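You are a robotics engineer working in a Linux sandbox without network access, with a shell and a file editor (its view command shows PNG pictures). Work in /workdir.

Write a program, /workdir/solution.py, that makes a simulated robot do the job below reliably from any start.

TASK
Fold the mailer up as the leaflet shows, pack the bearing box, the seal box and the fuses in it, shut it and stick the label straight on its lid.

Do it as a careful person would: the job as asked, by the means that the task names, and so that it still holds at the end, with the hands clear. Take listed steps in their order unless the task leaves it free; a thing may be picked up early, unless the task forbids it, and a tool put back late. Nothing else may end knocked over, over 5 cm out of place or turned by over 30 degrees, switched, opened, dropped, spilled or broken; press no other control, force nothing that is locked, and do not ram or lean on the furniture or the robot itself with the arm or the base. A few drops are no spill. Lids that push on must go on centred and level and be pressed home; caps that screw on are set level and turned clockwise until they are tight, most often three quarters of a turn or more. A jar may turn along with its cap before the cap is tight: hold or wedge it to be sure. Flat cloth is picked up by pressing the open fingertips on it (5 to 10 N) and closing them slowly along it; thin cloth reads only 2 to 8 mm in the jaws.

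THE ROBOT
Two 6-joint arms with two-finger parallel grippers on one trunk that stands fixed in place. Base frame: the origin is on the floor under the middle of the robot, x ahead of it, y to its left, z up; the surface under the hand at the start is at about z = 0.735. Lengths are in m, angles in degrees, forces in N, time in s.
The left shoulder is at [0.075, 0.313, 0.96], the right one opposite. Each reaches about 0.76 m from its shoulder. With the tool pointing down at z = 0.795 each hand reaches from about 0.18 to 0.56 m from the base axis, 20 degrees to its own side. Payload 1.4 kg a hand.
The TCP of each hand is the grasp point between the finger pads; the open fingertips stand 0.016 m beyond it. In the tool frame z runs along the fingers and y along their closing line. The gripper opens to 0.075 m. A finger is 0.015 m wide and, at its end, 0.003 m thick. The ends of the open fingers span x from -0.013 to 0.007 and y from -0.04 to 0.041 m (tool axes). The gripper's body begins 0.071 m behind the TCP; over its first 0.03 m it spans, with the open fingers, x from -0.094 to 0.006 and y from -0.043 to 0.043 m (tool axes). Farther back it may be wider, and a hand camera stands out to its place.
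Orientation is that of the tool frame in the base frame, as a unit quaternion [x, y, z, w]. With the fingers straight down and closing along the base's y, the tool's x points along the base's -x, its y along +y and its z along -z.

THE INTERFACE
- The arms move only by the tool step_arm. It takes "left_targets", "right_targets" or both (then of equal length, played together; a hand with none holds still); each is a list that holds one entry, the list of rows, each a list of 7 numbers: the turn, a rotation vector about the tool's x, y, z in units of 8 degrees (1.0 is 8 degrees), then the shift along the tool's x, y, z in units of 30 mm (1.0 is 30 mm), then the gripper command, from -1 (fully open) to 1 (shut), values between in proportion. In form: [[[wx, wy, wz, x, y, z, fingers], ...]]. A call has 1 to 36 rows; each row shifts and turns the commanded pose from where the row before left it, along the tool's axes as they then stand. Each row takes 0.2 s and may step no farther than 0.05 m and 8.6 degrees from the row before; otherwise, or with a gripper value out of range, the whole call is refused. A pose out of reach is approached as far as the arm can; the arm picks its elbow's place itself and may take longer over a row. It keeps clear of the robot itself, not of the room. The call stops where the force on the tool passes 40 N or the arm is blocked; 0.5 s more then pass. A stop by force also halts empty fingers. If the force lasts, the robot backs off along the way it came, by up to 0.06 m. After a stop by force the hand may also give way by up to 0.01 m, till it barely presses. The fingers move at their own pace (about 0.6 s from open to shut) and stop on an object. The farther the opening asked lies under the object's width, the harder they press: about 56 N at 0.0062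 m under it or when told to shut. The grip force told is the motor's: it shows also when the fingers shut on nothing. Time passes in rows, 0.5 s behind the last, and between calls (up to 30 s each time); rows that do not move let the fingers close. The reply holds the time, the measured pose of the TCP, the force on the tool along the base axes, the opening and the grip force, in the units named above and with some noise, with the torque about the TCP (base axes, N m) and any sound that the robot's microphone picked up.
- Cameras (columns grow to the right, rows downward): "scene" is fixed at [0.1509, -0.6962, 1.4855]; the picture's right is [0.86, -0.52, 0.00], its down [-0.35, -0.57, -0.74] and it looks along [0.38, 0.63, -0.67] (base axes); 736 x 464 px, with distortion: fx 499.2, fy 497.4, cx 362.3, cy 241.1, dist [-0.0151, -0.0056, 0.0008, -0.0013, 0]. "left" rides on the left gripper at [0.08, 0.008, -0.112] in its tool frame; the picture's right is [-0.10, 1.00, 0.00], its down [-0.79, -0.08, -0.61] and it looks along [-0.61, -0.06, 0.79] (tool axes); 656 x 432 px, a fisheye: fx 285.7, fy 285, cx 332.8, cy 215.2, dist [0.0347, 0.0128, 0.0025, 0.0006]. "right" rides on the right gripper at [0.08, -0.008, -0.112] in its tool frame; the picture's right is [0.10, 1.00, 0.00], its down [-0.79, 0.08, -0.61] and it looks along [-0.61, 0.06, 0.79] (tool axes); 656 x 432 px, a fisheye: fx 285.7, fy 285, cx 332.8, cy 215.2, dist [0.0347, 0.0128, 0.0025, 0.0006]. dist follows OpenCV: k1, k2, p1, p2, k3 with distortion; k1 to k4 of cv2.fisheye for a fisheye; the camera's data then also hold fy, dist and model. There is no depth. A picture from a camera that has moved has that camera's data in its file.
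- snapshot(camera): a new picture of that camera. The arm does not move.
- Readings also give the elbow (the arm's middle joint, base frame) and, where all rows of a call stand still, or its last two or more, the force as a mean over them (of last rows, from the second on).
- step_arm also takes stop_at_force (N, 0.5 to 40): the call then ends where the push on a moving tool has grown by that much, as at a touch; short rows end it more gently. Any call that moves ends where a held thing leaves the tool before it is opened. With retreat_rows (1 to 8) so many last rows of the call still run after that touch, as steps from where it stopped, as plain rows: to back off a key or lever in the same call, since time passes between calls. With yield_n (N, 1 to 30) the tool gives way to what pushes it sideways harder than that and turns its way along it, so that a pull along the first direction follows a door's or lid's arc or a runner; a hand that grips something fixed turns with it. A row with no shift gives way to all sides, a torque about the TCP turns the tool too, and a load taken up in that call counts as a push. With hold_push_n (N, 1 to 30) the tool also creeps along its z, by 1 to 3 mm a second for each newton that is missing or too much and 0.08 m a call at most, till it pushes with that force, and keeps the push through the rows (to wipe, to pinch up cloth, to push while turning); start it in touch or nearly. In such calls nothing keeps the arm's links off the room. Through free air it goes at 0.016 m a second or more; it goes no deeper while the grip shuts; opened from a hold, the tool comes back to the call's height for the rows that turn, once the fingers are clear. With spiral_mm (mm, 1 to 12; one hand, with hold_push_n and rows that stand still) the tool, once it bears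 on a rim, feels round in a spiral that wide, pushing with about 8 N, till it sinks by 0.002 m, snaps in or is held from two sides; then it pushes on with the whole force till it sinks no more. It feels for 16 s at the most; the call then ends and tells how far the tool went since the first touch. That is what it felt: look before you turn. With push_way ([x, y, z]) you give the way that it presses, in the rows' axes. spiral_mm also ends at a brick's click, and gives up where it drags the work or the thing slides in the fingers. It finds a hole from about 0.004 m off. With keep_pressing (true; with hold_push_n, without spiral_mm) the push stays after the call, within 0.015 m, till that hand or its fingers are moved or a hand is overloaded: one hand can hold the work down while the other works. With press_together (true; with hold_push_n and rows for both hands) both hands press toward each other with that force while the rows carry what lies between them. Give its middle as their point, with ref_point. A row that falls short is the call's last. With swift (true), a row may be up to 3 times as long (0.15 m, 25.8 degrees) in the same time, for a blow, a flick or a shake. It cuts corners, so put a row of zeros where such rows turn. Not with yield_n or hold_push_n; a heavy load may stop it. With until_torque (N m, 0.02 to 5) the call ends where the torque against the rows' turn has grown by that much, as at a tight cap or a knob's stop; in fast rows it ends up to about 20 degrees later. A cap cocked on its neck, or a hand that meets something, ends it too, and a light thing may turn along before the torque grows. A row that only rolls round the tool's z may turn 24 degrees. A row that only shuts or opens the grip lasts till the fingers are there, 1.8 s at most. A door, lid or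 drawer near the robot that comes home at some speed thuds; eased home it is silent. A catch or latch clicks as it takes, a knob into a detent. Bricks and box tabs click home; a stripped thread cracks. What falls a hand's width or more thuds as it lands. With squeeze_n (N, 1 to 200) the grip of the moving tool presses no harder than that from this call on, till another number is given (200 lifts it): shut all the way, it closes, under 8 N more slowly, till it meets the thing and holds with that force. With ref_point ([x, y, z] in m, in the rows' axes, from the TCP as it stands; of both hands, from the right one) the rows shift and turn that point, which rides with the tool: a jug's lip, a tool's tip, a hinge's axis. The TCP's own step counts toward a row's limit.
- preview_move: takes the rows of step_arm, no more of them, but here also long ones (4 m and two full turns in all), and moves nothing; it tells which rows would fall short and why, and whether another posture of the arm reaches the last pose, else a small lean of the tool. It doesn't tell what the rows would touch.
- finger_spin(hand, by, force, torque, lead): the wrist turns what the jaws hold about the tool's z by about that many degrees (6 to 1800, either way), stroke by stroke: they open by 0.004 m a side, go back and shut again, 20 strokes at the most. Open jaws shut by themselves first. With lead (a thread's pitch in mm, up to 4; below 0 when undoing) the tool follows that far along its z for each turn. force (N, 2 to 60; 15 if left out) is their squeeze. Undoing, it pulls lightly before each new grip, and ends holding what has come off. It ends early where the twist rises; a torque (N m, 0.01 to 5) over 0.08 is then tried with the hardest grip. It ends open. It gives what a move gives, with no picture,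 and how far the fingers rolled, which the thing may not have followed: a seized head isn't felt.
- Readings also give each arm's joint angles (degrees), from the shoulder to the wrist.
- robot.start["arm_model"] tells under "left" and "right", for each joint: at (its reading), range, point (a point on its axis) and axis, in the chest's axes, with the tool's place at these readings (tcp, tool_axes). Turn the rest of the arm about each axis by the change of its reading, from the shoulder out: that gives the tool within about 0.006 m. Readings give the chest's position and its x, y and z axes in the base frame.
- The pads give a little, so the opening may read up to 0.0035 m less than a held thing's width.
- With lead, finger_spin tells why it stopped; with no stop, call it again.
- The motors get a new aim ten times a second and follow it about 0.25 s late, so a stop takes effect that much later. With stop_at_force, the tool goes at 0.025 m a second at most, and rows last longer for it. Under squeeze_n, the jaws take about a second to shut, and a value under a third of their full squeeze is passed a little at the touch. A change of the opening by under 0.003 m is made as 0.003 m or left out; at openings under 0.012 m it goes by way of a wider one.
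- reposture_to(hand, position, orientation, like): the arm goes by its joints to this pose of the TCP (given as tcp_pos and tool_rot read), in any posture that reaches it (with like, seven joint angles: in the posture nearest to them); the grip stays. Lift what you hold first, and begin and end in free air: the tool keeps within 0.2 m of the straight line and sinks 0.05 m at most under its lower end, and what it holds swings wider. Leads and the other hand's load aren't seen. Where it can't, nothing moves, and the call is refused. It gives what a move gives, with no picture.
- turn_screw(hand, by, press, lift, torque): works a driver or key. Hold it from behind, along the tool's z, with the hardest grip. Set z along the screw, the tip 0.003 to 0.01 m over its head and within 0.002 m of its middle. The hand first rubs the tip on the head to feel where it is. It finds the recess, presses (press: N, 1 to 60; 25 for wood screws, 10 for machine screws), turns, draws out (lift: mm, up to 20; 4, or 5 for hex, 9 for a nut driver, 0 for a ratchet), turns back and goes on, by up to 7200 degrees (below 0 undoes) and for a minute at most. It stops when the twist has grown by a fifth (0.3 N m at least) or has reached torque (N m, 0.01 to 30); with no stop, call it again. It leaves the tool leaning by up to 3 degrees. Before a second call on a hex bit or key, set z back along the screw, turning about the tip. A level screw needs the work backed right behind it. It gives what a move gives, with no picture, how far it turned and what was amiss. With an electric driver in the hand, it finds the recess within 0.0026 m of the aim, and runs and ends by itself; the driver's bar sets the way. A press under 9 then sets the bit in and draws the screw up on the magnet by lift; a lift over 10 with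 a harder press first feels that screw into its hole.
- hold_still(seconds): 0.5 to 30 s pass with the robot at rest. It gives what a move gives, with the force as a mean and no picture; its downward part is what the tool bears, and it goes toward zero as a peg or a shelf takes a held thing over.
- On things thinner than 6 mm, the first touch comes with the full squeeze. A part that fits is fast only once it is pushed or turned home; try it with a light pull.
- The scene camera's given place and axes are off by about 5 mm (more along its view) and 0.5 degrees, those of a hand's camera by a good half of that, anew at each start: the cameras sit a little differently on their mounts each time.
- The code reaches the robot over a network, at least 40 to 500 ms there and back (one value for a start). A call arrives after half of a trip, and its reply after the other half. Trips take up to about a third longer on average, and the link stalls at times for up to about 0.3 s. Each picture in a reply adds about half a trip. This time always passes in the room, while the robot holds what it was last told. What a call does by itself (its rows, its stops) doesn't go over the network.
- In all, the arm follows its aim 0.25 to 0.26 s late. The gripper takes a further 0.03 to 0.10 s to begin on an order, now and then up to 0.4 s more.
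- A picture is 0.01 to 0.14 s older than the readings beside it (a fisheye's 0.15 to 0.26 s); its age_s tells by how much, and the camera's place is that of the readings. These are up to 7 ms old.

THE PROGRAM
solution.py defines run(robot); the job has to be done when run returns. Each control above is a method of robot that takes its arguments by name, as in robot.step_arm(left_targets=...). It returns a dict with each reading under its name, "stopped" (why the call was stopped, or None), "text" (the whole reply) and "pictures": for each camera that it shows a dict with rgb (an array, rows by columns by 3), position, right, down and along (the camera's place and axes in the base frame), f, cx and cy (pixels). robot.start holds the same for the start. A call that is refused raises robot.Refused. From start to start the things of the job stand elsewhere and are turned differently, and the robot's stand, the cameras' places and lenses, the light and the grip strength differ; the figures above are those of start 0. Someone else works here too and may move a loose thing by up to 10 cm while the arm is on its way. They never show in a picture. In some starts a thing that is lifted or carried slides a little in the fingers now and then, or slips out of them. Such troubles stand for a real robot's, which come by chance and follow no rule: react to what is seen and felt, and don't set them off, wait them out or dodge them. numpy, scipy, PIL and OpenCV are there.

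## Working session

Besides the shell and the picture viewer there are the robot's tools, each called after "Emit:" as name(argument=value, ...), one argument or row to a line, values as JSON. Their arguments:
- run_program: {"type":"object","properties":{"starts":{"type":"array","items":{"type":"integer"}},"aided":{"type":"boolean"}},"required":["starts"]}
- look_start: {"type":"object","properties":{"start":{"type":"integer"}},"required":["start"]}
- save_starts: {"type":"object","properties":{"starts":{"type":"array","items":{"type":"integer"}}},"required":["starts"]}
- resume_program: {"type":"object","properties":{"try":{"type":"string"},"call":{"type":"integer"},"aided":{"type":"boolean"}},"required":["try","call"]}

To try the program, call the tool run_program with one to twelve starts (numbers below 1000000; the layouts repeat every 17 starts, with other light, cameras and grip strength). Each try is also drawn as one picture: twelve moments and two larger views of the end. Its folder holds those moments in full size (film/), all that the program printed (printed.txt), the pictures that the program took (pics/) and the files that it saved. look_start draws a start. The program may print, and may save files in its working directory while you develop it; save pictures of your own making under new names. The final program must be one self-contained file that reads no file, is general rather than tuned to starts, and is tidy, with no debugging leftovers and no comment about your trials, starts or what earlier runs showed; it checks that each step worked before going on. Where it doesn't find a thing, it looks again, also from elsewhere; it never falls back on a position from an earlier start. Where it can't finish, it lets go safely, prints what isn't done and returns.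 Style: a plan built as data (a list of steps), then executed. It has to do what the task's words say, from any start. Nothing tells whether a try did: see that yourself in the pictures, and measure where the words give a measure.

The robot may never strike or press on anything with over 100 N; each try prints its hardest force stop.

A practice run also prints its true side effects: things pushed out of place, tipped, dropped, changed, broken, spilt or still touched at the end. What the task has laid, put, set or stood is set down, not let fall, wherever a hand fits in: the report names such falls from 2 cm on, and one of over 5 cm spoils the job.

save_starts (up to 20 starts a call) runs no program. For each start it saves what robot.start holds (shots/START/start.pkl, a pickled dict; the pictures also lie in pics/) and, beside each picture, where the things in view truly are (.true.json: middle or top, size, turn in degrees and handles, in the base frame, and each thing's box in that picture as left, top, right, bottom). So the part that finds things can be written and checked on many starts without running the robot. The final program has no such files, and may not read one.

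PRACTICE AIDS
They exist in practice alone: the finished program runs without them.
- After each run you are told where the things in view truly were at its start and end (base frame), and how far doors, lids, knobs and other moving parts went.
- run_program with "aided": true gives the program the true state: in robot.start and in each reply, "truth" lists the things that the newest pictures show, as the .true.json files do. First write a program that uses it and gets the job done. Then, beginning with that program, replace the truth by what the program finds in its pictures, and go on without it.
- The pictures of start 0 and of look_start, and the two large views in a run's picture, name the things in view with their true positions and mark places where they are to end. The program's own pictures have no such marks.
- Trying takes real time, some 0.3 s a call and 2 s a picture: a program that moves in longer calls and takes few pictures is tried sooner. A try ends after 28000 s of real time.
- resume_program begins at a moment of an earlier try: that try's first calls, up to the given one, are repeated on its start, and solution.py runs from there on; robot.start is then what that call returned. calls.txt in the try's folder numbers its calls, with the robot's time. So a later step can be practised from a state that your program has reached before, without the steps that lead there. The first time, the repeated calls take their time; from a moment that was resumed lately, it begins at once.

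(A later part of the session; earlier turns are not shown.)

```bash
cd /workdir; wc -l src/*; cat src/i_card.py
```

```text
   118 src/a_geom.py
    96 src/b_arm.py
   116 src/c_mailer.py
   130 src/d_room.py
   194 src/e_motion.py
    82 src/f_bench.py
   268 src/g_camera.py
   287 src/h_sight.py
   629 src/i_card.py
   161 src/j_pack.py
    89 src/k_plan.py
  2170 total


# ---------------------------------------------------------------- handling card

def side_wall(side, outer=90, top=81, inner=99):
    """The folds of a side wall that is rolled over its ears; it holds up the back wall only once it is locked."""
    folds = {"front ear": 90, "back ear": 90, "outer wall": outer, "wall top": top, "inner wall": inner}
    return {"back wall": max(outer, 48), **{f"{side} {name}": angle for name, angle in folds.items()}}


OPEN_BOX = Mailer(np.eye(4)).folded({"front wall": 90, **side_wall("left"), **side_wall("right")})


class Grip(namedtuple("Grip", "hand panel pose")):
    """Where a hand holds a panel."""

    def on(self, mailer):
        return Aim(mailer.panels[self.panel] @ self.pose, 0)


def grip_on(hand, panel, point, **lean):
    """The grip that has this place, mirrored to the hand's side, and this lean in the open box."""
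    return Grip(hand, panel, inverse(OPEN_BOX.panels[panel]) @ pose(tool(hand, **lean), np.multiply(point, [1, SIDE[hand], 1])))


class Hinge:
    """Places round a crease, told by the angle of its panel, the radius and the distance behind the panel."""

    def __init__(self, bench, crease, along):
        point, self.axis = crease_line(crease)
        self.bench, self.crease, self.point = bench, crease, point + along * np.abs(self.axis)
        self.outward = np.array([*PANELS[crease].outward, 0.0])

    def frame(self, angle):
        """Its x runs outward along the panel and its z the way that the panel folds."""
        R = rot(self.axis * np.radians(angle)) @ axes(UP, self.outward)
        return self.bench.mailer.panels[PANELS[self.crease].parent] @ pose(R, self.point)

    def aim(self, R, angle, radius, behind, opening=0, push=0, inward=0, pad=0):
        frame = self.frame(angle)
        return aim_in(frame, frame[:3, :3].T @ self.bench.mailer.frame[:3, :3] @ R, [radius, 0, -behind],
                      opening, [-inward, 0, push], pad)


def arc(begin, end, step=5.8):
    return np.linspace(begin, end, 2 + int(abs(end - begin) / step))[1:]


def tip_drop(R):
    """How far the lowest corner of a fingertip lies under its middle."""
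    return max(-6 * R[2, 0], 9 * R[2, 0])


def hold_down(bench, hand, point, force, **lean):
    R = tool(hand, **lean)
    spot = bench.aim(R, point + tip_drop(R) * UP)
    bench.go(hand, spot.moved(20 * UP))
    bench.lead(hand, spot, spot.moved(-2 * UP), spot.moved(-3 * UP), spot.pushing(-force * UP), pace=4)


def lift_off(bench, hand, by=40):
    aim = bench.hands.aims[hand].pushing(NO_FORCE)
    bench.lead(hand, aim, aim.moved(by * UP), pace=10)


def braced(bench, hand, way, pace=4, share=0.5):
    """Leads one hand while the other, which holds the mailer down, leans against its push."""
    holder = bench.hands.aims[OTHER[hand]]
    bench.hands.move(pace, **{hand: way, OTHER[hand]: [holder.pushing([*-share * aim.force[:2], holder.force[2]]) for aim in way]})


def close_on_card(bench, hand, *way):
    bench.lead(hand, *way, *[way[-1].opened(0)] * 3, squeeze=200)
    if not 1.2 < bench.hands.opening(hand) < 12:
        raise Trouble(f"the {hand} hand has missed the card")


def take_hold(bench, grip, opening=40, folds=None):
    """Grips a panel; the folds named are those that the jaws will straighten."""
    arrive(bench, grip.hand, grip.on(bench.mailer.folded(folds or {})).opened(opening).drawn_back(40).moved(12 * UP))
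    bench.expect(folds or {})
    close_on_card(bench, grip.hand, grip.on(bench.mailer).opened(opening))


def bear_down(bench, hand, force):
    bench.lead(hand, bench.hands.aims[hand].pushing(-force * UP))


def let_go(bench, hand, opening=26):
    aim = bench.hands.aims[hand].pushing(NO_FORCE)
    bench.lead(hand, aim, *[aim.opened(opening)] * 2, aim.opened(opening).drawn_back(35).moved(15 * UP))


def hold_front_wall(bench, hand, force):
    take_hold(bench, grip_on(hand, "front wall", [-56.5, 51, 39], yaw=90, out=45), 30)
    bear_down(bench, hand, force)


# ---------------------------------------------------------------- placing the mailer

PLACES = [pose(rot_z(turn), [x, y, TABLE])
          for x in range(300, 481, 10) for y in range(-245, 116, 15) for turn in (-45, -30, -20, -10, 0, 10, 20, 30, 45)]
PRESS_SPOTS = [(panel.replace("side", side), (u, sign * v, CARD / 2)) for side, sign in SIDE.items() for panel, u, v in (
    ("base", 0, 60), ("side outer wall", 0, 125), ("side inner wall", 0, 185), ("back wall", 85, 70),
    ("side back ear", 85, 115), ("front wall", -85, 70), ("side front ear", -85, 115), ("lid", 170, 60))]


class Rehearsal(Bench):
    """Stands in for the bench and its hands, and only notes where an action leads the hands round the mailer."""

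    def __init__(self, bench, action):
        self.mailer, self.label_lean, self.hands = bench.mailer, bench.label_lean, self
        self.aims, self.noted = {}, {hand: [] for hand in HANDS}
        self.fixed, self.locked, self.attempt, self.clicks = set(), set(), 0, 0
        action(self)

    def move(self, pace=None, squeeze=None, **ways):
        for hand, way in ways.items():
            self.aims[hand] = way[-1]
            self.noted[hand] += [aim._replace(pose=inverse(self.mailer.frame) @ aim.pose) for aim in way]

    def go(self, hand, aim):
        self.lead(hand, aim)

    def state(self, hand):
        return self.aims[hand]

    def opening(self, hand):
        return 3 * CARD

    def wait(self, seconds):
        pass

    def glance(self, *cameras):
        pass

    def swept_balls(self):
        balls = np.vstack([hand_balls(aim.pose, aim.opening) for aims in self.noted.values() for aim in aims])
        return balls[np.unique(balls // 12, axis=0, return_index=True)[1]]

    def pressed_points(self):
        return [aim.point for aims in self.noted.values() for aim in aims if aim.force[2] < -8]

    def key_aims(self):
        """A few aims of each hand that differ most."""
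        marks = [[0, 0, 0], [-44, 0, -250], CAMERA_PLACE]
        return [(hand, aims[i]) for hand, aims in self.noted.items() if aims
                for i in spread_out([np.append(carry(aim.pose, marks), 10 * aim.force) for aim in aims], 10)]


def rim_balls(mailer):
    """Points along the edges of the mailer, in its own frame."""
    solids = mailer.placed(np.eye(4)).solids().values()
    return np.pad(np.vstack([carry(T, prism_edges(tuple(corners), CARD)[0][::4]) for T, corners, _ in solids]), ((0, 0), (0, 1)))


def better_place(bench, action, wanted):
    """A place for the mailer where the hands have more room and reach for this action, or None if it stands well."""
    rehearsal, obstacles = Rehearsal(bench, action), Obstacles(bench.solids(*PANELS, "table"))
    keys, balls = rehearsal.key_aims(), np.vstack([rim_balls(bench.mailer), rehearsal.swept_balls()])
    on_the_table = np.vstack([[-50, 0, 0], *rehearsal.pressed_points()])

    def remoteness(frame):
        return np.linalg.norm([1.5 * (frame[0, 3] - wanted[0]), frame[1, 3] - wanted[1], 4 * heading(frame)])

    def cost(frame, bound=np.inf):
        gaps = np.append(obstacles.gaps(carry_balls(frame, balls)), np.inf)
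        brink, leeway = carry(frame, on_the_table)[:, 0].min() - bench.table_edge, np.inf

        def total():
            room = np.array([*gaps, brink + 10, 1.8 * leeway])
            return remoteness(frame) + (0.8 * (18 - room).clip(0) ** 2 + 8 * (4 - room).clip(0) ** 2).sum()

        for i, (hand, aim) in enumerate(keys):
            if total() >= bound:
                keys.insert(0, keys.pop(max(i - 1, 0)))
                break
            arm, (q, miss) = bench.hands.arms[hand], bench.posture(hand, frame @ aim.pose)
            pushing = q + bench.hands.levers(hand, q, aim) @ aim.force / JOINT_STIFFNESS
            gaps = np.minimum(gaps, [*obstacles.gaps(arm_balls(arm, q, aim.opening)), body_gap(arm, pushing, aim.opening)])
            leeway = min(leeway, arm.leeway(q) - miss)
        return total()

    best, bound = None, 0.8 * cost(bench.mailer.frame) - 35
    for frame in sorted(PLACES, key=remoteness):
        if remoteness(frame) < bound and (value := cost(frame, bound)) < bound:
            best, bound = frame, value
    return best


def free_way(bench, goal):
    """The frames through which the mailer slides to a place without brushing anything."""
    begin, rim, obstacles = bench.mailer.frame, rim_balls(bench.mailer), Obstacles(bench.solids(*PANELS, "table"))

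    def way(turned, x, y):
        via = pose(between(begin, goal, turned)[:3, :3], between(begin, goal, 0.5)[:3, 3] + [x, y, 0])
        return [between(a, b, t) for a, b in ((begin, via), (via, goal)) for t in (0.25, 0.5, 0.75, 1)]

    def gaps(frame):
        return np.append(obstacles.gaps(carry_balls(frame, rim)), frame[0, 3] - bench.table_edge - 30)

    def rating(detour):
        return sum(np.minimum(gaps(frame) - enough, 0).sum() for frame in way(*detour)) - 0.1 * np.hypot(*detour[1:]) - 4 * abs(detour[0] - 0.5)

    enough = np.minimum(gaps(begin), gaps(goal)).clip(None, 12)
    return way(*max(product((0, 0.5, 1), range(-75, 76, 25), range(-75, 76, 25)), key=rating))


def touch_at(hand, frame, spot, force=NO_FORCE):
    R = tool(hand, out=22, back=5)
    return Aim(pose(R, carry(frame, spot) + tip_drop(R) * UP), 0, force)


def press_spots(bench, frames):
    """The spots of the blank or of the shut lid on which the hands can press best, with the mailer at each of these frames."""
    obstacles, panels = Obstacles(bench.solids(*PANELS, "table")), bench.mailer.placed(np.eye(4)).panels

    def rating(hand, spot, frame):
        aim, handy = touch_at(hand, frame, spot), [375, frame[1, 3] + SIDE[hand] * 135, TABLE]
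        return min(bench.ease(hand, aim, obstacles), aim.point[0] - bench.table_edge - 10, 20) - 0.1 * np.linalg.norm(aim.point - handy)

    spots = [(panel, carry(panels[panel], spot) + CARD / 2 * UP) for panel, spot in PRESS_SPOTS]
    flat = [spot for panel, spot in spots if (panel == "lid" if bench.mailer.folds["lid"] > 60 else spot[2] < 8)]
    left, right = (np.min([[rating(hand, spot, frame) for spot in flat] for frame in frames], axis=0) for hand in HANDS)
    across = np.min([np.subtract.outer(y, y) for y in (carry(frame, flat)[:, 1] for frame in frames)], axis=0)
    pair = np.unravel_index(np.argmax(np.add.outer(left, right) + np.minimum(across, 70)), across.shape)
    return {hand: flat[i] for hand, i in zip(HANDS, pair)}


def feel_table(bench):
    """The pictures do not tell how long the fingers are, so each hand touches the blank."""
    touches = []
    for hand, spot in press_spots(bench, [bench.mailer.frame]).items():
        arm, aim = bench.hands.arms[hand], touch_at(hand, bench.mailer.frame, spot)
        bench.go(hand, aim.moved(25 * UP))
        bench.lead(hand, aim, *[aim.moved(-4 * UP).pushing(-5 * UP)] * 2)
        touches.append((arm, bench.hands.link_angles(hand), aim.point[2]))
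        lift_off(bench, hand)
    adjust_errors(bench, touches)


def slide_mailer(bench, goal):
    """Presses on the blank or the shut lid with both hands and slides it to a place, or part of the way round to it."""
    begin, hands = bench.mailer.frame, bench.hands
    goal = pose(between(begin, goal, 45 / max(apart(begin, goal)[1], 45))[:3, :3], goal[:3, 3])
    spots = press_spots(bench, [begin, *free_way(bench, goal)[3::4]])

    def way(hand, frames):
        at, points = partial(touch_at, hand, spot=spots[hand]), [carry(frame, spots[hand]) for frame in frames]
        drags = [3 * step / (np.linalg.norm(step) + 0.2) - 6 * UP for step in np.diff(points, axis=0)]
        return [at(frames[0]), at(frames[0], force=-6 * UP), *(at(frame, force=drag) for frame, drag in zip(frames, [drags[0], *drags]))]

    for hand, spot in spots.items():
        arrive(bench, hand, touch_at(hand, bench.mailer.frame, spot).moved(25 * UP))
    frames = [bench.mailer.frame, *free_way(bench, goal)]
    hands.move(5, **{hand: way(hand, frames) for hand in HANDS})
    for _ in range(2):
        hands.move(5, **{hand: [aim.pushing([*hands.state(hand).force[:2].clip(-6, 6), -6])] * 2 for hand, aim in hands.aims.items()})
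    bench.mailer = bench.mailer.placed(goal)
    hands.move(5, **{hand: [aim.pushing(-6 * UP), aim.pushing(NO_FORCE), aim.pushing(NO_FORCE).moved(30 * UP)]
                     for hand, aim in hands.aims.items()})


def pull_mailer(bench, goal):
    """Takes the mailer by its front wall and slides it to a place."""
    grips = [grip_on(hand, "front wall", [-56.5, 40, 39], yaw=90, out=35) for hand in HANDS]
    obstacles = Obstacles(bench.solids(*PANELS))
    grip = max(grips, key=lambda grip: min(bench.ease(grip.hand, grip.on(bench.mailer.placed(frame)), obstacles)
                                           for frame in (bench.mailer.frame, goal)))
    take_hold(bench, grip, 30)
    bench.lead(grip.hand, *[grip.on(bench.mailer.placed(frame)) for frame in (*free_way(bench, goal), goal)], pace=8)
    bench.mailer = bench.mailer.placed(goal)
    let_go(bench, grip.hand)


def make_room(bench, action, wanted):
    for _ in range(0 if 20 < bench.mailer.folds["lid"] < 80 else 4):
        goal = better_place(bench, action, wanted)
        if goal is None or np.less(apart(goal, bench.mailer.frame), (8, 4)).all():
            return
        (pull_mailer if bench.mailer.folds["front wall"] > 60 > bench.mailer.folds["lid"] else slide_mailer)(bench, goal)
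        inspect(bench)


# ---------------------------------------------------------------- folding

def pinch_up(bench, hand, crease, along, width, lean, press, squeeze):
    """Lifts a panel off the table: one fingertip stands in its crease, the other clamps its edge, and the hand tips over."""
    hinge, upright = Hinge(bench, crease, along), tool(hand, **lean)
    pad, wide = -np.sign(upright[:, 1] @ hinge.outward), min(width + 15, 72)
    span = width * cosd(bench.mailer.folds[crease])

    def at(angle, gap, opening, force, inward=2, up=0, share=1):
        R, slant = rot(hinge.axis * np.radians(angle - 3.5)) @ upright, min(angle / 3, 18)
        aim = bench.aim(R, hinge.point - inward * hinge.outward + (CARD / 2 + tip_drop(R) + up) * UP, gap,
                        force * (hinge.outward * sind(slant) - UP * cosd(slant)), pad)
        return aim._replace(opening=opening, pad=share * pad * gap / opening)

    def clamped(angle, share):
        return at(angle, span + 2, span - 11, share * press)

    hold_down(bench, OTHER[hand], [32, -SIDE[hand] * 86, CARD], 13, out=38)
    arrive(bench, hand, at(0, wide, wide, 0, 8, 35))
    bench.lead(hand, *[at(0, wide, wide, 0, 8, up) for up in (6, 3, 0, -3)], at(0, wide, wide, 10, 8, share=0.5), pace=6)
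    bench.lead(hand, *[at(0, span + 8, span - 5, 10, 8, share=0.5)] * 3, pace=10, squeeze=4)
< truncated lines 319-348 >
...and).force @ hinge.frame(goal)[:3, 2], 3, 14)
    for push in range(11, 26, 2):
        braced(bench, hand, [at(150, 0).pushing(push * hinge.frame(163)[:3, 2])] * 2, share=0.3)
        if (bench.hands.state(hand).point - at(150, 0).point) @ hinge.frame(150)[:3, 2] > 0:
            break
    bench.hands.wait(5)
    braced(bench, hand, [at(140, 4), at(120, 2), at(100, 0), at(80, 0), at(75, 0).moved(40 * UP)], 8)
    bench.expect({"front wall": 89, "left front ear": -20, "right front ear": -20})
    lift_off(bench, "left")


def push_ear_round(bench, hand, ear, back):
    """Pushes an ear over with the shut fingers."""
    hinge, begin, top, rest = Hinge(bench, ear, 83 if "back" in ear else -83), bench.mailer.folds[ear], 156, 82

    def at(angle, share, radius=38):
        R = tool(hand, out=np.interp(angle, [30, 130], [35, 15]), back=back)
        aim = hinge.aim(R, angle, radius, CARD, push=1.7 * np.clip(share, 0, 1))
        return aim.moved(max(0, TABLE + CARD + tip_drop(R) - aim.pose[2, 3]) * UP)

    arrive(bench, hand, at(begin - 15, 0, 64).drawn_back(25))
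    bench.lead(hand, at(begin - 15, 0, 64), at(begin - 15, 0), *[at(a, (a - begin) / 25) for a in (begin, *arc(begin, top, 11), top)])
    bench.lead(hand, *[at(a, (a - rest) / (top - rest)) for a in arc(top, rest - 22, 14)], at(rest - 22, 0).drawn_back(40), pace=7)
    bench.expect({ear: rest})


def fold_right_back_ear(bench):
    hold_down(bench, "left", [15, 70, CARD], 12, out=25)
    push_ear_round(bench, "right", "right back ear", 0)
    lift_off(bench, "left")


def raise_back_wall(bench, top, lean, moment=0, press=3, ear=90):
    """Raises the back wall by its right ear and holds it. Gives the way by which to lower it again."""
    grip, begin = grip_on("right", "right back ear", [34, 89.85, 30], back=lean + 90 - top), bench.mailer.folds["back wall"]

    def at(angle, share, press=0):
        folds = {"back wall": angle, "right back ear": np.interp(angle, [0.6 * top, top], [90, ear])}
        aim = grip.on(bench.mailer.folded(folds))
        u, _, z = carry(inverse(bench.mailer.frame), aim.point) - crease_line("back wall")[0]
        return aim.pushing(bench.mailer.frame[:3, :3] @ [-z, 0, u] * share * moment / (u * u + z * z) - press * UP)

    take_hold(bench, grip, folds={"right back ear": 90})
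    bench.lead("right", *[at(a, np.clip((a - begin) / 5, 0, 1), 2) for a in arc(begin, top, 3.9)], at(top, 1, press), pace=4)
    bench.expect({"back wall": top, "right back ear": ear})
    return [at(top, 1), at(0.75 * top - 2, 0.5), at(0.5 * top - 2, 0)]


def lower_back_wall(bench, way):
    bench.lead("right", *way)
    bench.expect({"back wall": 0.45 * bench.mailer.folds["back wall"], "right back ear": 84})
    let_go(bench, "right")


def fold_back_wall(bench):
    """The left ear is folded with the wall half up. The base is held down whenever the lid's weight could topple it."""
    if bench.mailer.folds["left back ear"] < 68:
        hold_down(bench, "left", [5, 65, CARD], 16, out=25, back=10)
        way = raise_back_wall(bench, 58, 52, moment=115, press=4)
        lift_off(bench, "left")
        push_ear_round(bench, "left", "left back ear", 30)
        hold_down(bench, "left", [-8, 120, CARD], 10, out=25, back=15)
        lower_back_wall(bench, way)
    way = raise_back_wall(bench, 88, 54)
    bench.hands.wait(4)
    lower_back_wall(bench, way)
    lift_off(bench, "left")


def front_ear_grip(hand):
    return grip_on(hand, hand + " front ear", [-26.5, 89.85, 31.5])


def fold_front_ear(bench, hand):
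    """The wrist cannot turn square to the straight ear, so the ear is bent a little as the jaws close."""
    grip, least, top = front_ear_grip(hand), 32, 157

    def at(angle, wall=89):
        place, turn = (grip.on(bench.mailer.folded({grip.panel: a, "front wall": wall})).pose for a in (angle, max(angle, least)))
        return Aim(pose(turn[:3, :3], place[:3, 3]), 0)

    hold_down(bench, OTHER[hand], [-8, -SIDE[hand] * 120, CARD], 13, out=25, back=15)
    begin, wall = bench.mailer.folds[grip.panel], max(bench.mailer.folds["front wall"], 83)
    arrive(bench, hand, at(begin, wall).opened(50).drawn_back(45))
    close_on_card(bench, hand, at(begin, wall).opened(50), at(max(begin, least)).opened(30))
    bench.lead(hand, *map(at, arc(max(begin, least), top)), pace=7)
    bench.lead(hand, *map(at, arc(top, 88)), pace=7)
    bench.expect({grip.panel: 81, "front wall": 86})
    let_go(bench, hand, 20)
    if hand == "left":
        # If this ear stood out, the first side wall would lift it and jam on it.
        push_ear_round(bench, hand, grip.panel, 0)
    lift_off(bench, OTHER[hand])


def crease_side(bench, hand):
    """Tips the mailer onto its side panel, which bends the outer crease and no other."""
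    grip = front_ear_grip(hand)
    take_hold(bench, grip, folds={grip.panel: 90, "front wall": 89})
    edge, held = bench.mailer.frame @ shift(0, SIDE[hand] * 93.3, 0), bench.hands.aims[hand].pose

    def tipped(angle):
        turn = shift(0, 0, min(angle / 5, 2)) @ pose(rot_x(-SIDE[hand] * angle))
        return Aim(edge @ turn @ inverse(edge) @ held, 0, -UP * min(angle / 20, 1))

    bench.lead(hand, *map(tipped, arc(0, 42, 4.9)))
    bench.lead(hand, *map(tipped, arc(42, 0, 4.9)))
    bench.expect({hand + " outer wall": 16, grip.panel: 81, "front wall": 85})
    let_go(bench, hand, 20)


def beside_wall(bench, hand, v, z, out, opening=0, outward=0, up=0, pad=-1, wall=90):
    """An aim of the inner pad at a side wall, told as if that wall stood upright."""
    side = SIDE[hand]
    foot = shift(0, side * 93.3, 0)
    frame = bench.mailer.frame @ foot @ pose(rot_x(side * (wall - 90))) @ inverse(foot)
    return aim_in(frame, tool(hand, out=out, back=27), [-18, side * v, z], opening, [-0.25 * up, side * outward, up], side * pad)


def roll_side(bench, hand):
    """Lifts the side panel and rolls it over the ears. Astride the wall's top, the jaws break its outer crease first."""
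    at, folds = partial(beside_wall, bench, hand), bench.mailer.folds
    if folds[hand + " outer wall"] < 30:
        arrive(bench, hand, at(228, 45, 35))
        bench.lead(hand, at(228, 30, 35), at(222, 10, 35))
        braced(bench, hand, [at(204, 10, 35), at(190, 44, 35, 0, -0.5, 1), at(160, 74, 35, 0, -1, 1), at(126, 86, 30, 0, -1.5, 0.5)], 6)
        braced(bench, hand, [at(96, 85, 28, 0, -3), at(88, 84, 28, 0, -5), at(80, 80, 24, 20, -3.5, -3)])
        braced(bench, hand, [at(74, 73, 25, 50, -2, -4), at(74, 72, 40, 44, -1.5, -2)])
    else:
        wall = folds[hand + " outer wall"]
        arrive(bench, hand, at(106, 90, 12, 54, pad=1, wall=wall))
        bench.lead(hand, at(102, 46, 12, 54, pad=1, wall=wall))
        braced(bench, hand, [at(95, 46, 12, 54, pad=1, wall=wall), at(95, 48, 30, 50, -1, pad=1, wall=72), at(95, 50, 45, 46, -3, pad=1)])
    braced(bench, hand, [at(80, 67, 45, 22, -3, -2)] * 2)
    braced(bench, hand, [at(78, 60, 35, 26, -4, -15)] * 3)
    bench.hands.wait(2)
    braced(bench, hand, [at(78, 58, 25, 26, -2, -3), at(68, 48, 15, 30, -1, -3)])
    braced(bench, hand, [at(66, 38, 10, 32, 0, -4), at(67, 28, 8, 31, 0, -4), at(70, 18, 5, 27, 0, -4)])
    bench.expect(side_wall(hand))


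def stroke_tabs_home(bench, hand):
    """Squeezes a side wall shut, and slides the lightly shut jaws down it till its tabs click into their slots."""
    def at(z, opening, down):
        return beside_wall(bench, hand, 90, z, 2, opening, down / 12, -down, 0)

    for squeeze in (7.5, 11, 6):
        bench.lead(hand, *[at(18, 0, 3)] * 3, *[at(18, 14, 3)] * 3, squeeze=200)
        if not bench.hands.clicks:
            with suppress(Trouble):
                bench.lead(hand, at(30, 14, 0), *[at(30, 0, 0)] * 7, *[at(16, 0, 22)] * 5, squeeze=squeeze)
            bench.lead(hand, at(14, 0, 3), *[at(18, 14, 0)] * 3)
        if bench.hands.clicks:
            break
        bench.lead(hand, *[at(16, 28, 3)] * 2)
    bench.lead(hand, *[at(22, FULL_OPENING, 0)] * 3, at(22, FULL_OPENING, 0).drawn_back(30).moved(50 * UP), pace=10, squeeze=200)


def press_wall_top(bench, hand):
    """Bears on the top of a rolled side wall, drags it upright and presses it flat."""
    wall = hand + " outer wall"
    at, begin = partial(Hinge(bench, wall, -12).aim, tool(hand, 90, 10, 10), radius=63, behind=-3, opening=12), bench.mailer.folds[wall]
    arrive(bench, hand, at(begin).moved(30 * UP))
    begin = bench.mailer.folds[wall]
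    bench.lead(hand, at(begin), *[at(angle, push=(angle - 45) / 15, inward=6) for angle in (begin, *arc(begin, 90))], pace=4)
    bench.lead(hand, *[at(90, radius=58, push=3, inward=27)] * 8, at(90, radius=60, push=2, inward=4))
    bench.lead(hand, *[at(angle, push=(angle - begin) / 20, inward=3) for angle in arc(90, begin, 10)], at(begin).moved(30 * UP))


def push_front_wall_in(bench, hand):
    at = partial(Hinge(bench, "front wall", SIDE[hand] * 55).aim, tool(hand, out=20, back=20), 91, 46)
    bench.go(hand, at(30).moved(35 * UP))
    bench.lead(hand, at(26), *[at(10, push=2)] * 3, at(28), at(30).moved(35 * UP))


def is_locked(bench, side):
    return side in bench.locked


def lock_side(bench, hand):
    """Rolls a side wall over. One that has sprung back, or that stands without having clicked, is pressed on its top."""
    bench.hands.clicks, wall = 0, bench.mailer.folds[hand + " outer wall"]
    if wall > 78:
        press_wall_top(bench, hand)
    else:
        if hand == "left":
            raise_back_wall(bench, 91, 56, press=12, ear=78)
            push_front_wall_in(bench, hand)
        else:
            take_hold(bench, grip_on("left", "base", [5, 90, 34], back=42))
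            bear_down(bench, "left", 10)
        if wall > 30:
            press_wall_top(bench, hand)
        roll_side(bench, hand)
        stroke_tabs_home(bench, hand)
        let_go(bench, OTHER[hand])
    if bench.hands.clicks:
        bench.locked.add(hand)


def bend_wing(bench, hand):
    grip, top, rest = grip_on(hand, hand + " lid wing", [56.5, 113, 130], yaw=90, out=45), 105, 56
    take_hold(bench, grip, 50)
    for begin, end in ((bench.mailer.folds[grip.panel], top), (top, rest)):
        bench.lead(hand, *[grip.on(bench.mailer.folded({grip.panel: angle})) for angle in arc(begin, end)], pace=7)
    bench.expect({grip.panel: rest})
    let_go(bench, hand, 20)


def fold_wing(bench, hand):
    """A wing stays square only once it has been squeezed flat onto the lid."""
    wing, R = hand + " lid wing", tool(hand, 90, 55, -3)
    hinge = Hinge(bench, wing, 178)

    def at(angle, push=0, opening=58, radius=36):
        return hinge.aim(R, angle, radius, CARD, opening, push, pad=-np.sign(R[0, 1]))

    hold_front_wall(bench, OTHER[hand], 12)
    if bench.mailer.folds[wing] < 45:
        bend_wing(bench, hand)
    begin = bench.mailer.folds[wing]
    bench.go(hand, at(begin - 24).drawn_back(25))
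    bench.lead(hand, at(begin - 24), *[at(a, 3.4 * min(1, (a - begin) / 40)) for a in np.linspace(begin, 135, 9)])
    bench.lead(hand, at(150, 2, 32), *[at(172, 0, 0)] * 10, squeeze=25)
    bench.lead(hand, at(150, 1, 32), at(125, 1, 50), at(90))
    bench.lead(hand, at(108, 0.6), at(85), pace=2)
    bench.lead(hand, at(70, 0, 66, 44), at(70, 0, 66, 44).drawn_back(30))
    bench.expect({wing: 95})
    let_go(bench, OTHER[hand])


def fold_tuck_flap(bench):
    """The other hand tips the box back meanwhile, which spares the folding hand part of the turn."""
    grip, top, rest, tilt = grip_on("right", "tuck flap", [56.5, 40, 197], yaw=90, out=50), 104, 56, 24
    hold_front_wall(bench, "left", 4)
    take_hold(bench, grip, 50)
    mailer, held = bench.mailer.folded({"back wall": 90, "lid": 0}), bench.hands.aims["left"].pose

    def play(rows, pace):
        frames = [mailer.frame @ shift(58, 0, 0) @ pose(rot_y(tipped)) @ shift(-58, 0, 0) for _, tipped, _ in rows]
        bench.hands.move(
            pace,
            right=[grip.on(mailer.placed(frame).folded({"tuck flap": angle})).pushing(frame[:3, :3] @ [1.8, 0, -3] * share)
                   for frame, (angle, _, share) in zip(frames, rows)],
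            left=[Aim(frame @ inverse(mailer.frame) @ held, 0, -1.8 * share * frame[:3, 0]) for frame, (_, _, share) in zip(frames, rows)])

    play([(a, np.interp(a, [40, top - 10], [0, tilt]), min(a / 10, 1)) for a in arc(mailer.folds["tuck flap"], top)], 5)
    play([(rest + share * (top - rest), share * tilt, share) for share in arc(1, 0, 0.15)], 6)
    bench.expect({"tuck flap": 52})
    let_go(bench, "right")
    let_go(bench, "left")


# Lid and flap angles, lean and opening of the hand, pushes on flap and lid, and where the fingertip bears on the flap.
SHUTTING = ((6, 85, 22, 56, 2.8, 0, 42), (6, 105, 22, 48, 4.4, 0, 38), (14, 112, 22, 37, 5.5, 2, 37),
            (30, 114, 28, 36, 6, 3.5, 37), (46, 114, 40, 36, 6, 3.8, 35), (58, 114, 48, 36, 6.5, 3.8, 34),
            (66, 112, 48, 36, 6.5, 3.8, 31), (70, 108, 45, 36, 6.5, 4.3, 28), (73, 105, 38, 34, 6, 5, 23))


def tuck_lid_in(bench):
    """With one pad on the lid and the other on the flap, leads the flap in behind the front wall."""
    hand, extra = "right", np.zeros(3)

    def panels(lid, flap):
        mailer = OPEN_BOX.placed(shift(3, 0, 0)).folded({"back wall": 91, "lid": lid, "tuck flap": flap})
        return mailer.panels["lid"], mailer.panels["tuck flap"]

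    def at(lid, flap, back, opening, on_flap, on_lid, radius, off=CARD / 2):
        (lid, flap), R = panels(lid, flap), tool(hand, 90, 10, back)
        return bench.aim(R, carry(flap, [224.2 + radius, 25, -off]), opening, on_flap * flap[:3, 2] + on_lid * lid[:3, 2], 1)

    hold_down(bench, "left", [64, 45, 0], 14, out=54)
    ajar = bench.mailer.folds["lid"]
    begin = ajar, bench.mailer.folds["tuck flap"], np.interp(ajar, [14, 58], [22, 48]), 60, 0, 0, 44
    bench.go(hand, at(*begin, off=24))
    bench.lead(hand, at(*begin))
    for row in np.maximum(SHUTTING, [*begin[:3], 0, 0, 0, 0]):
        aim, R = at(*row), (bench.mailer.frame @ panels(*row[:2])[0])[:3, :3]
        braced(bench, hand, [aim.pushing(aim.force + R @ extra)], share=0.3)
        extra += 0.8 * (R.T @ (bench.hands.state(hand).force - aim.force) - extra) * [0.5, 0, 1]
        bench.expect({"lid": row[0], "tuck flap": row[1]})
    for angle, back, opening, push in ((75, 26, 34, 5), (76, 14, 34, 5), (78, 14, 58, 5), (92, 14, 58, 8)):
        lid = panels(angle, 90)[0]
        bench.lead(hand, bench.aim(tool(hand, 90, 10, back), carry(lid, [202, 25, -CARD / 2]), opening, push * lid[:3, 2], -1), pace=4)
    bench.expect({"lid": 91, "tuck flap": 89})
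    lift_off(bench, hand, 70)
    lift_off(bench, "left", 0)


def press_lid(bench):
    R = tool("right", back=8)
    arrive(bench, "right", bench.aim(R, [-38, 0, 120], 50))
    bench.lead("right", bench.aim(R, [-40, 0, 90], 50, -2 * UP), *[bench.aim(R, [-40, 0, 61], 50, -5 * UP)] * 4, pace=4)
    bench.lead("right", bench.aim(R, [-40, 0, 62], 50), bench.aim(R, [-40, 0, 110], 50), pace=8)
    bench.expect({"lid": 91, "tuck flap": 89})
```

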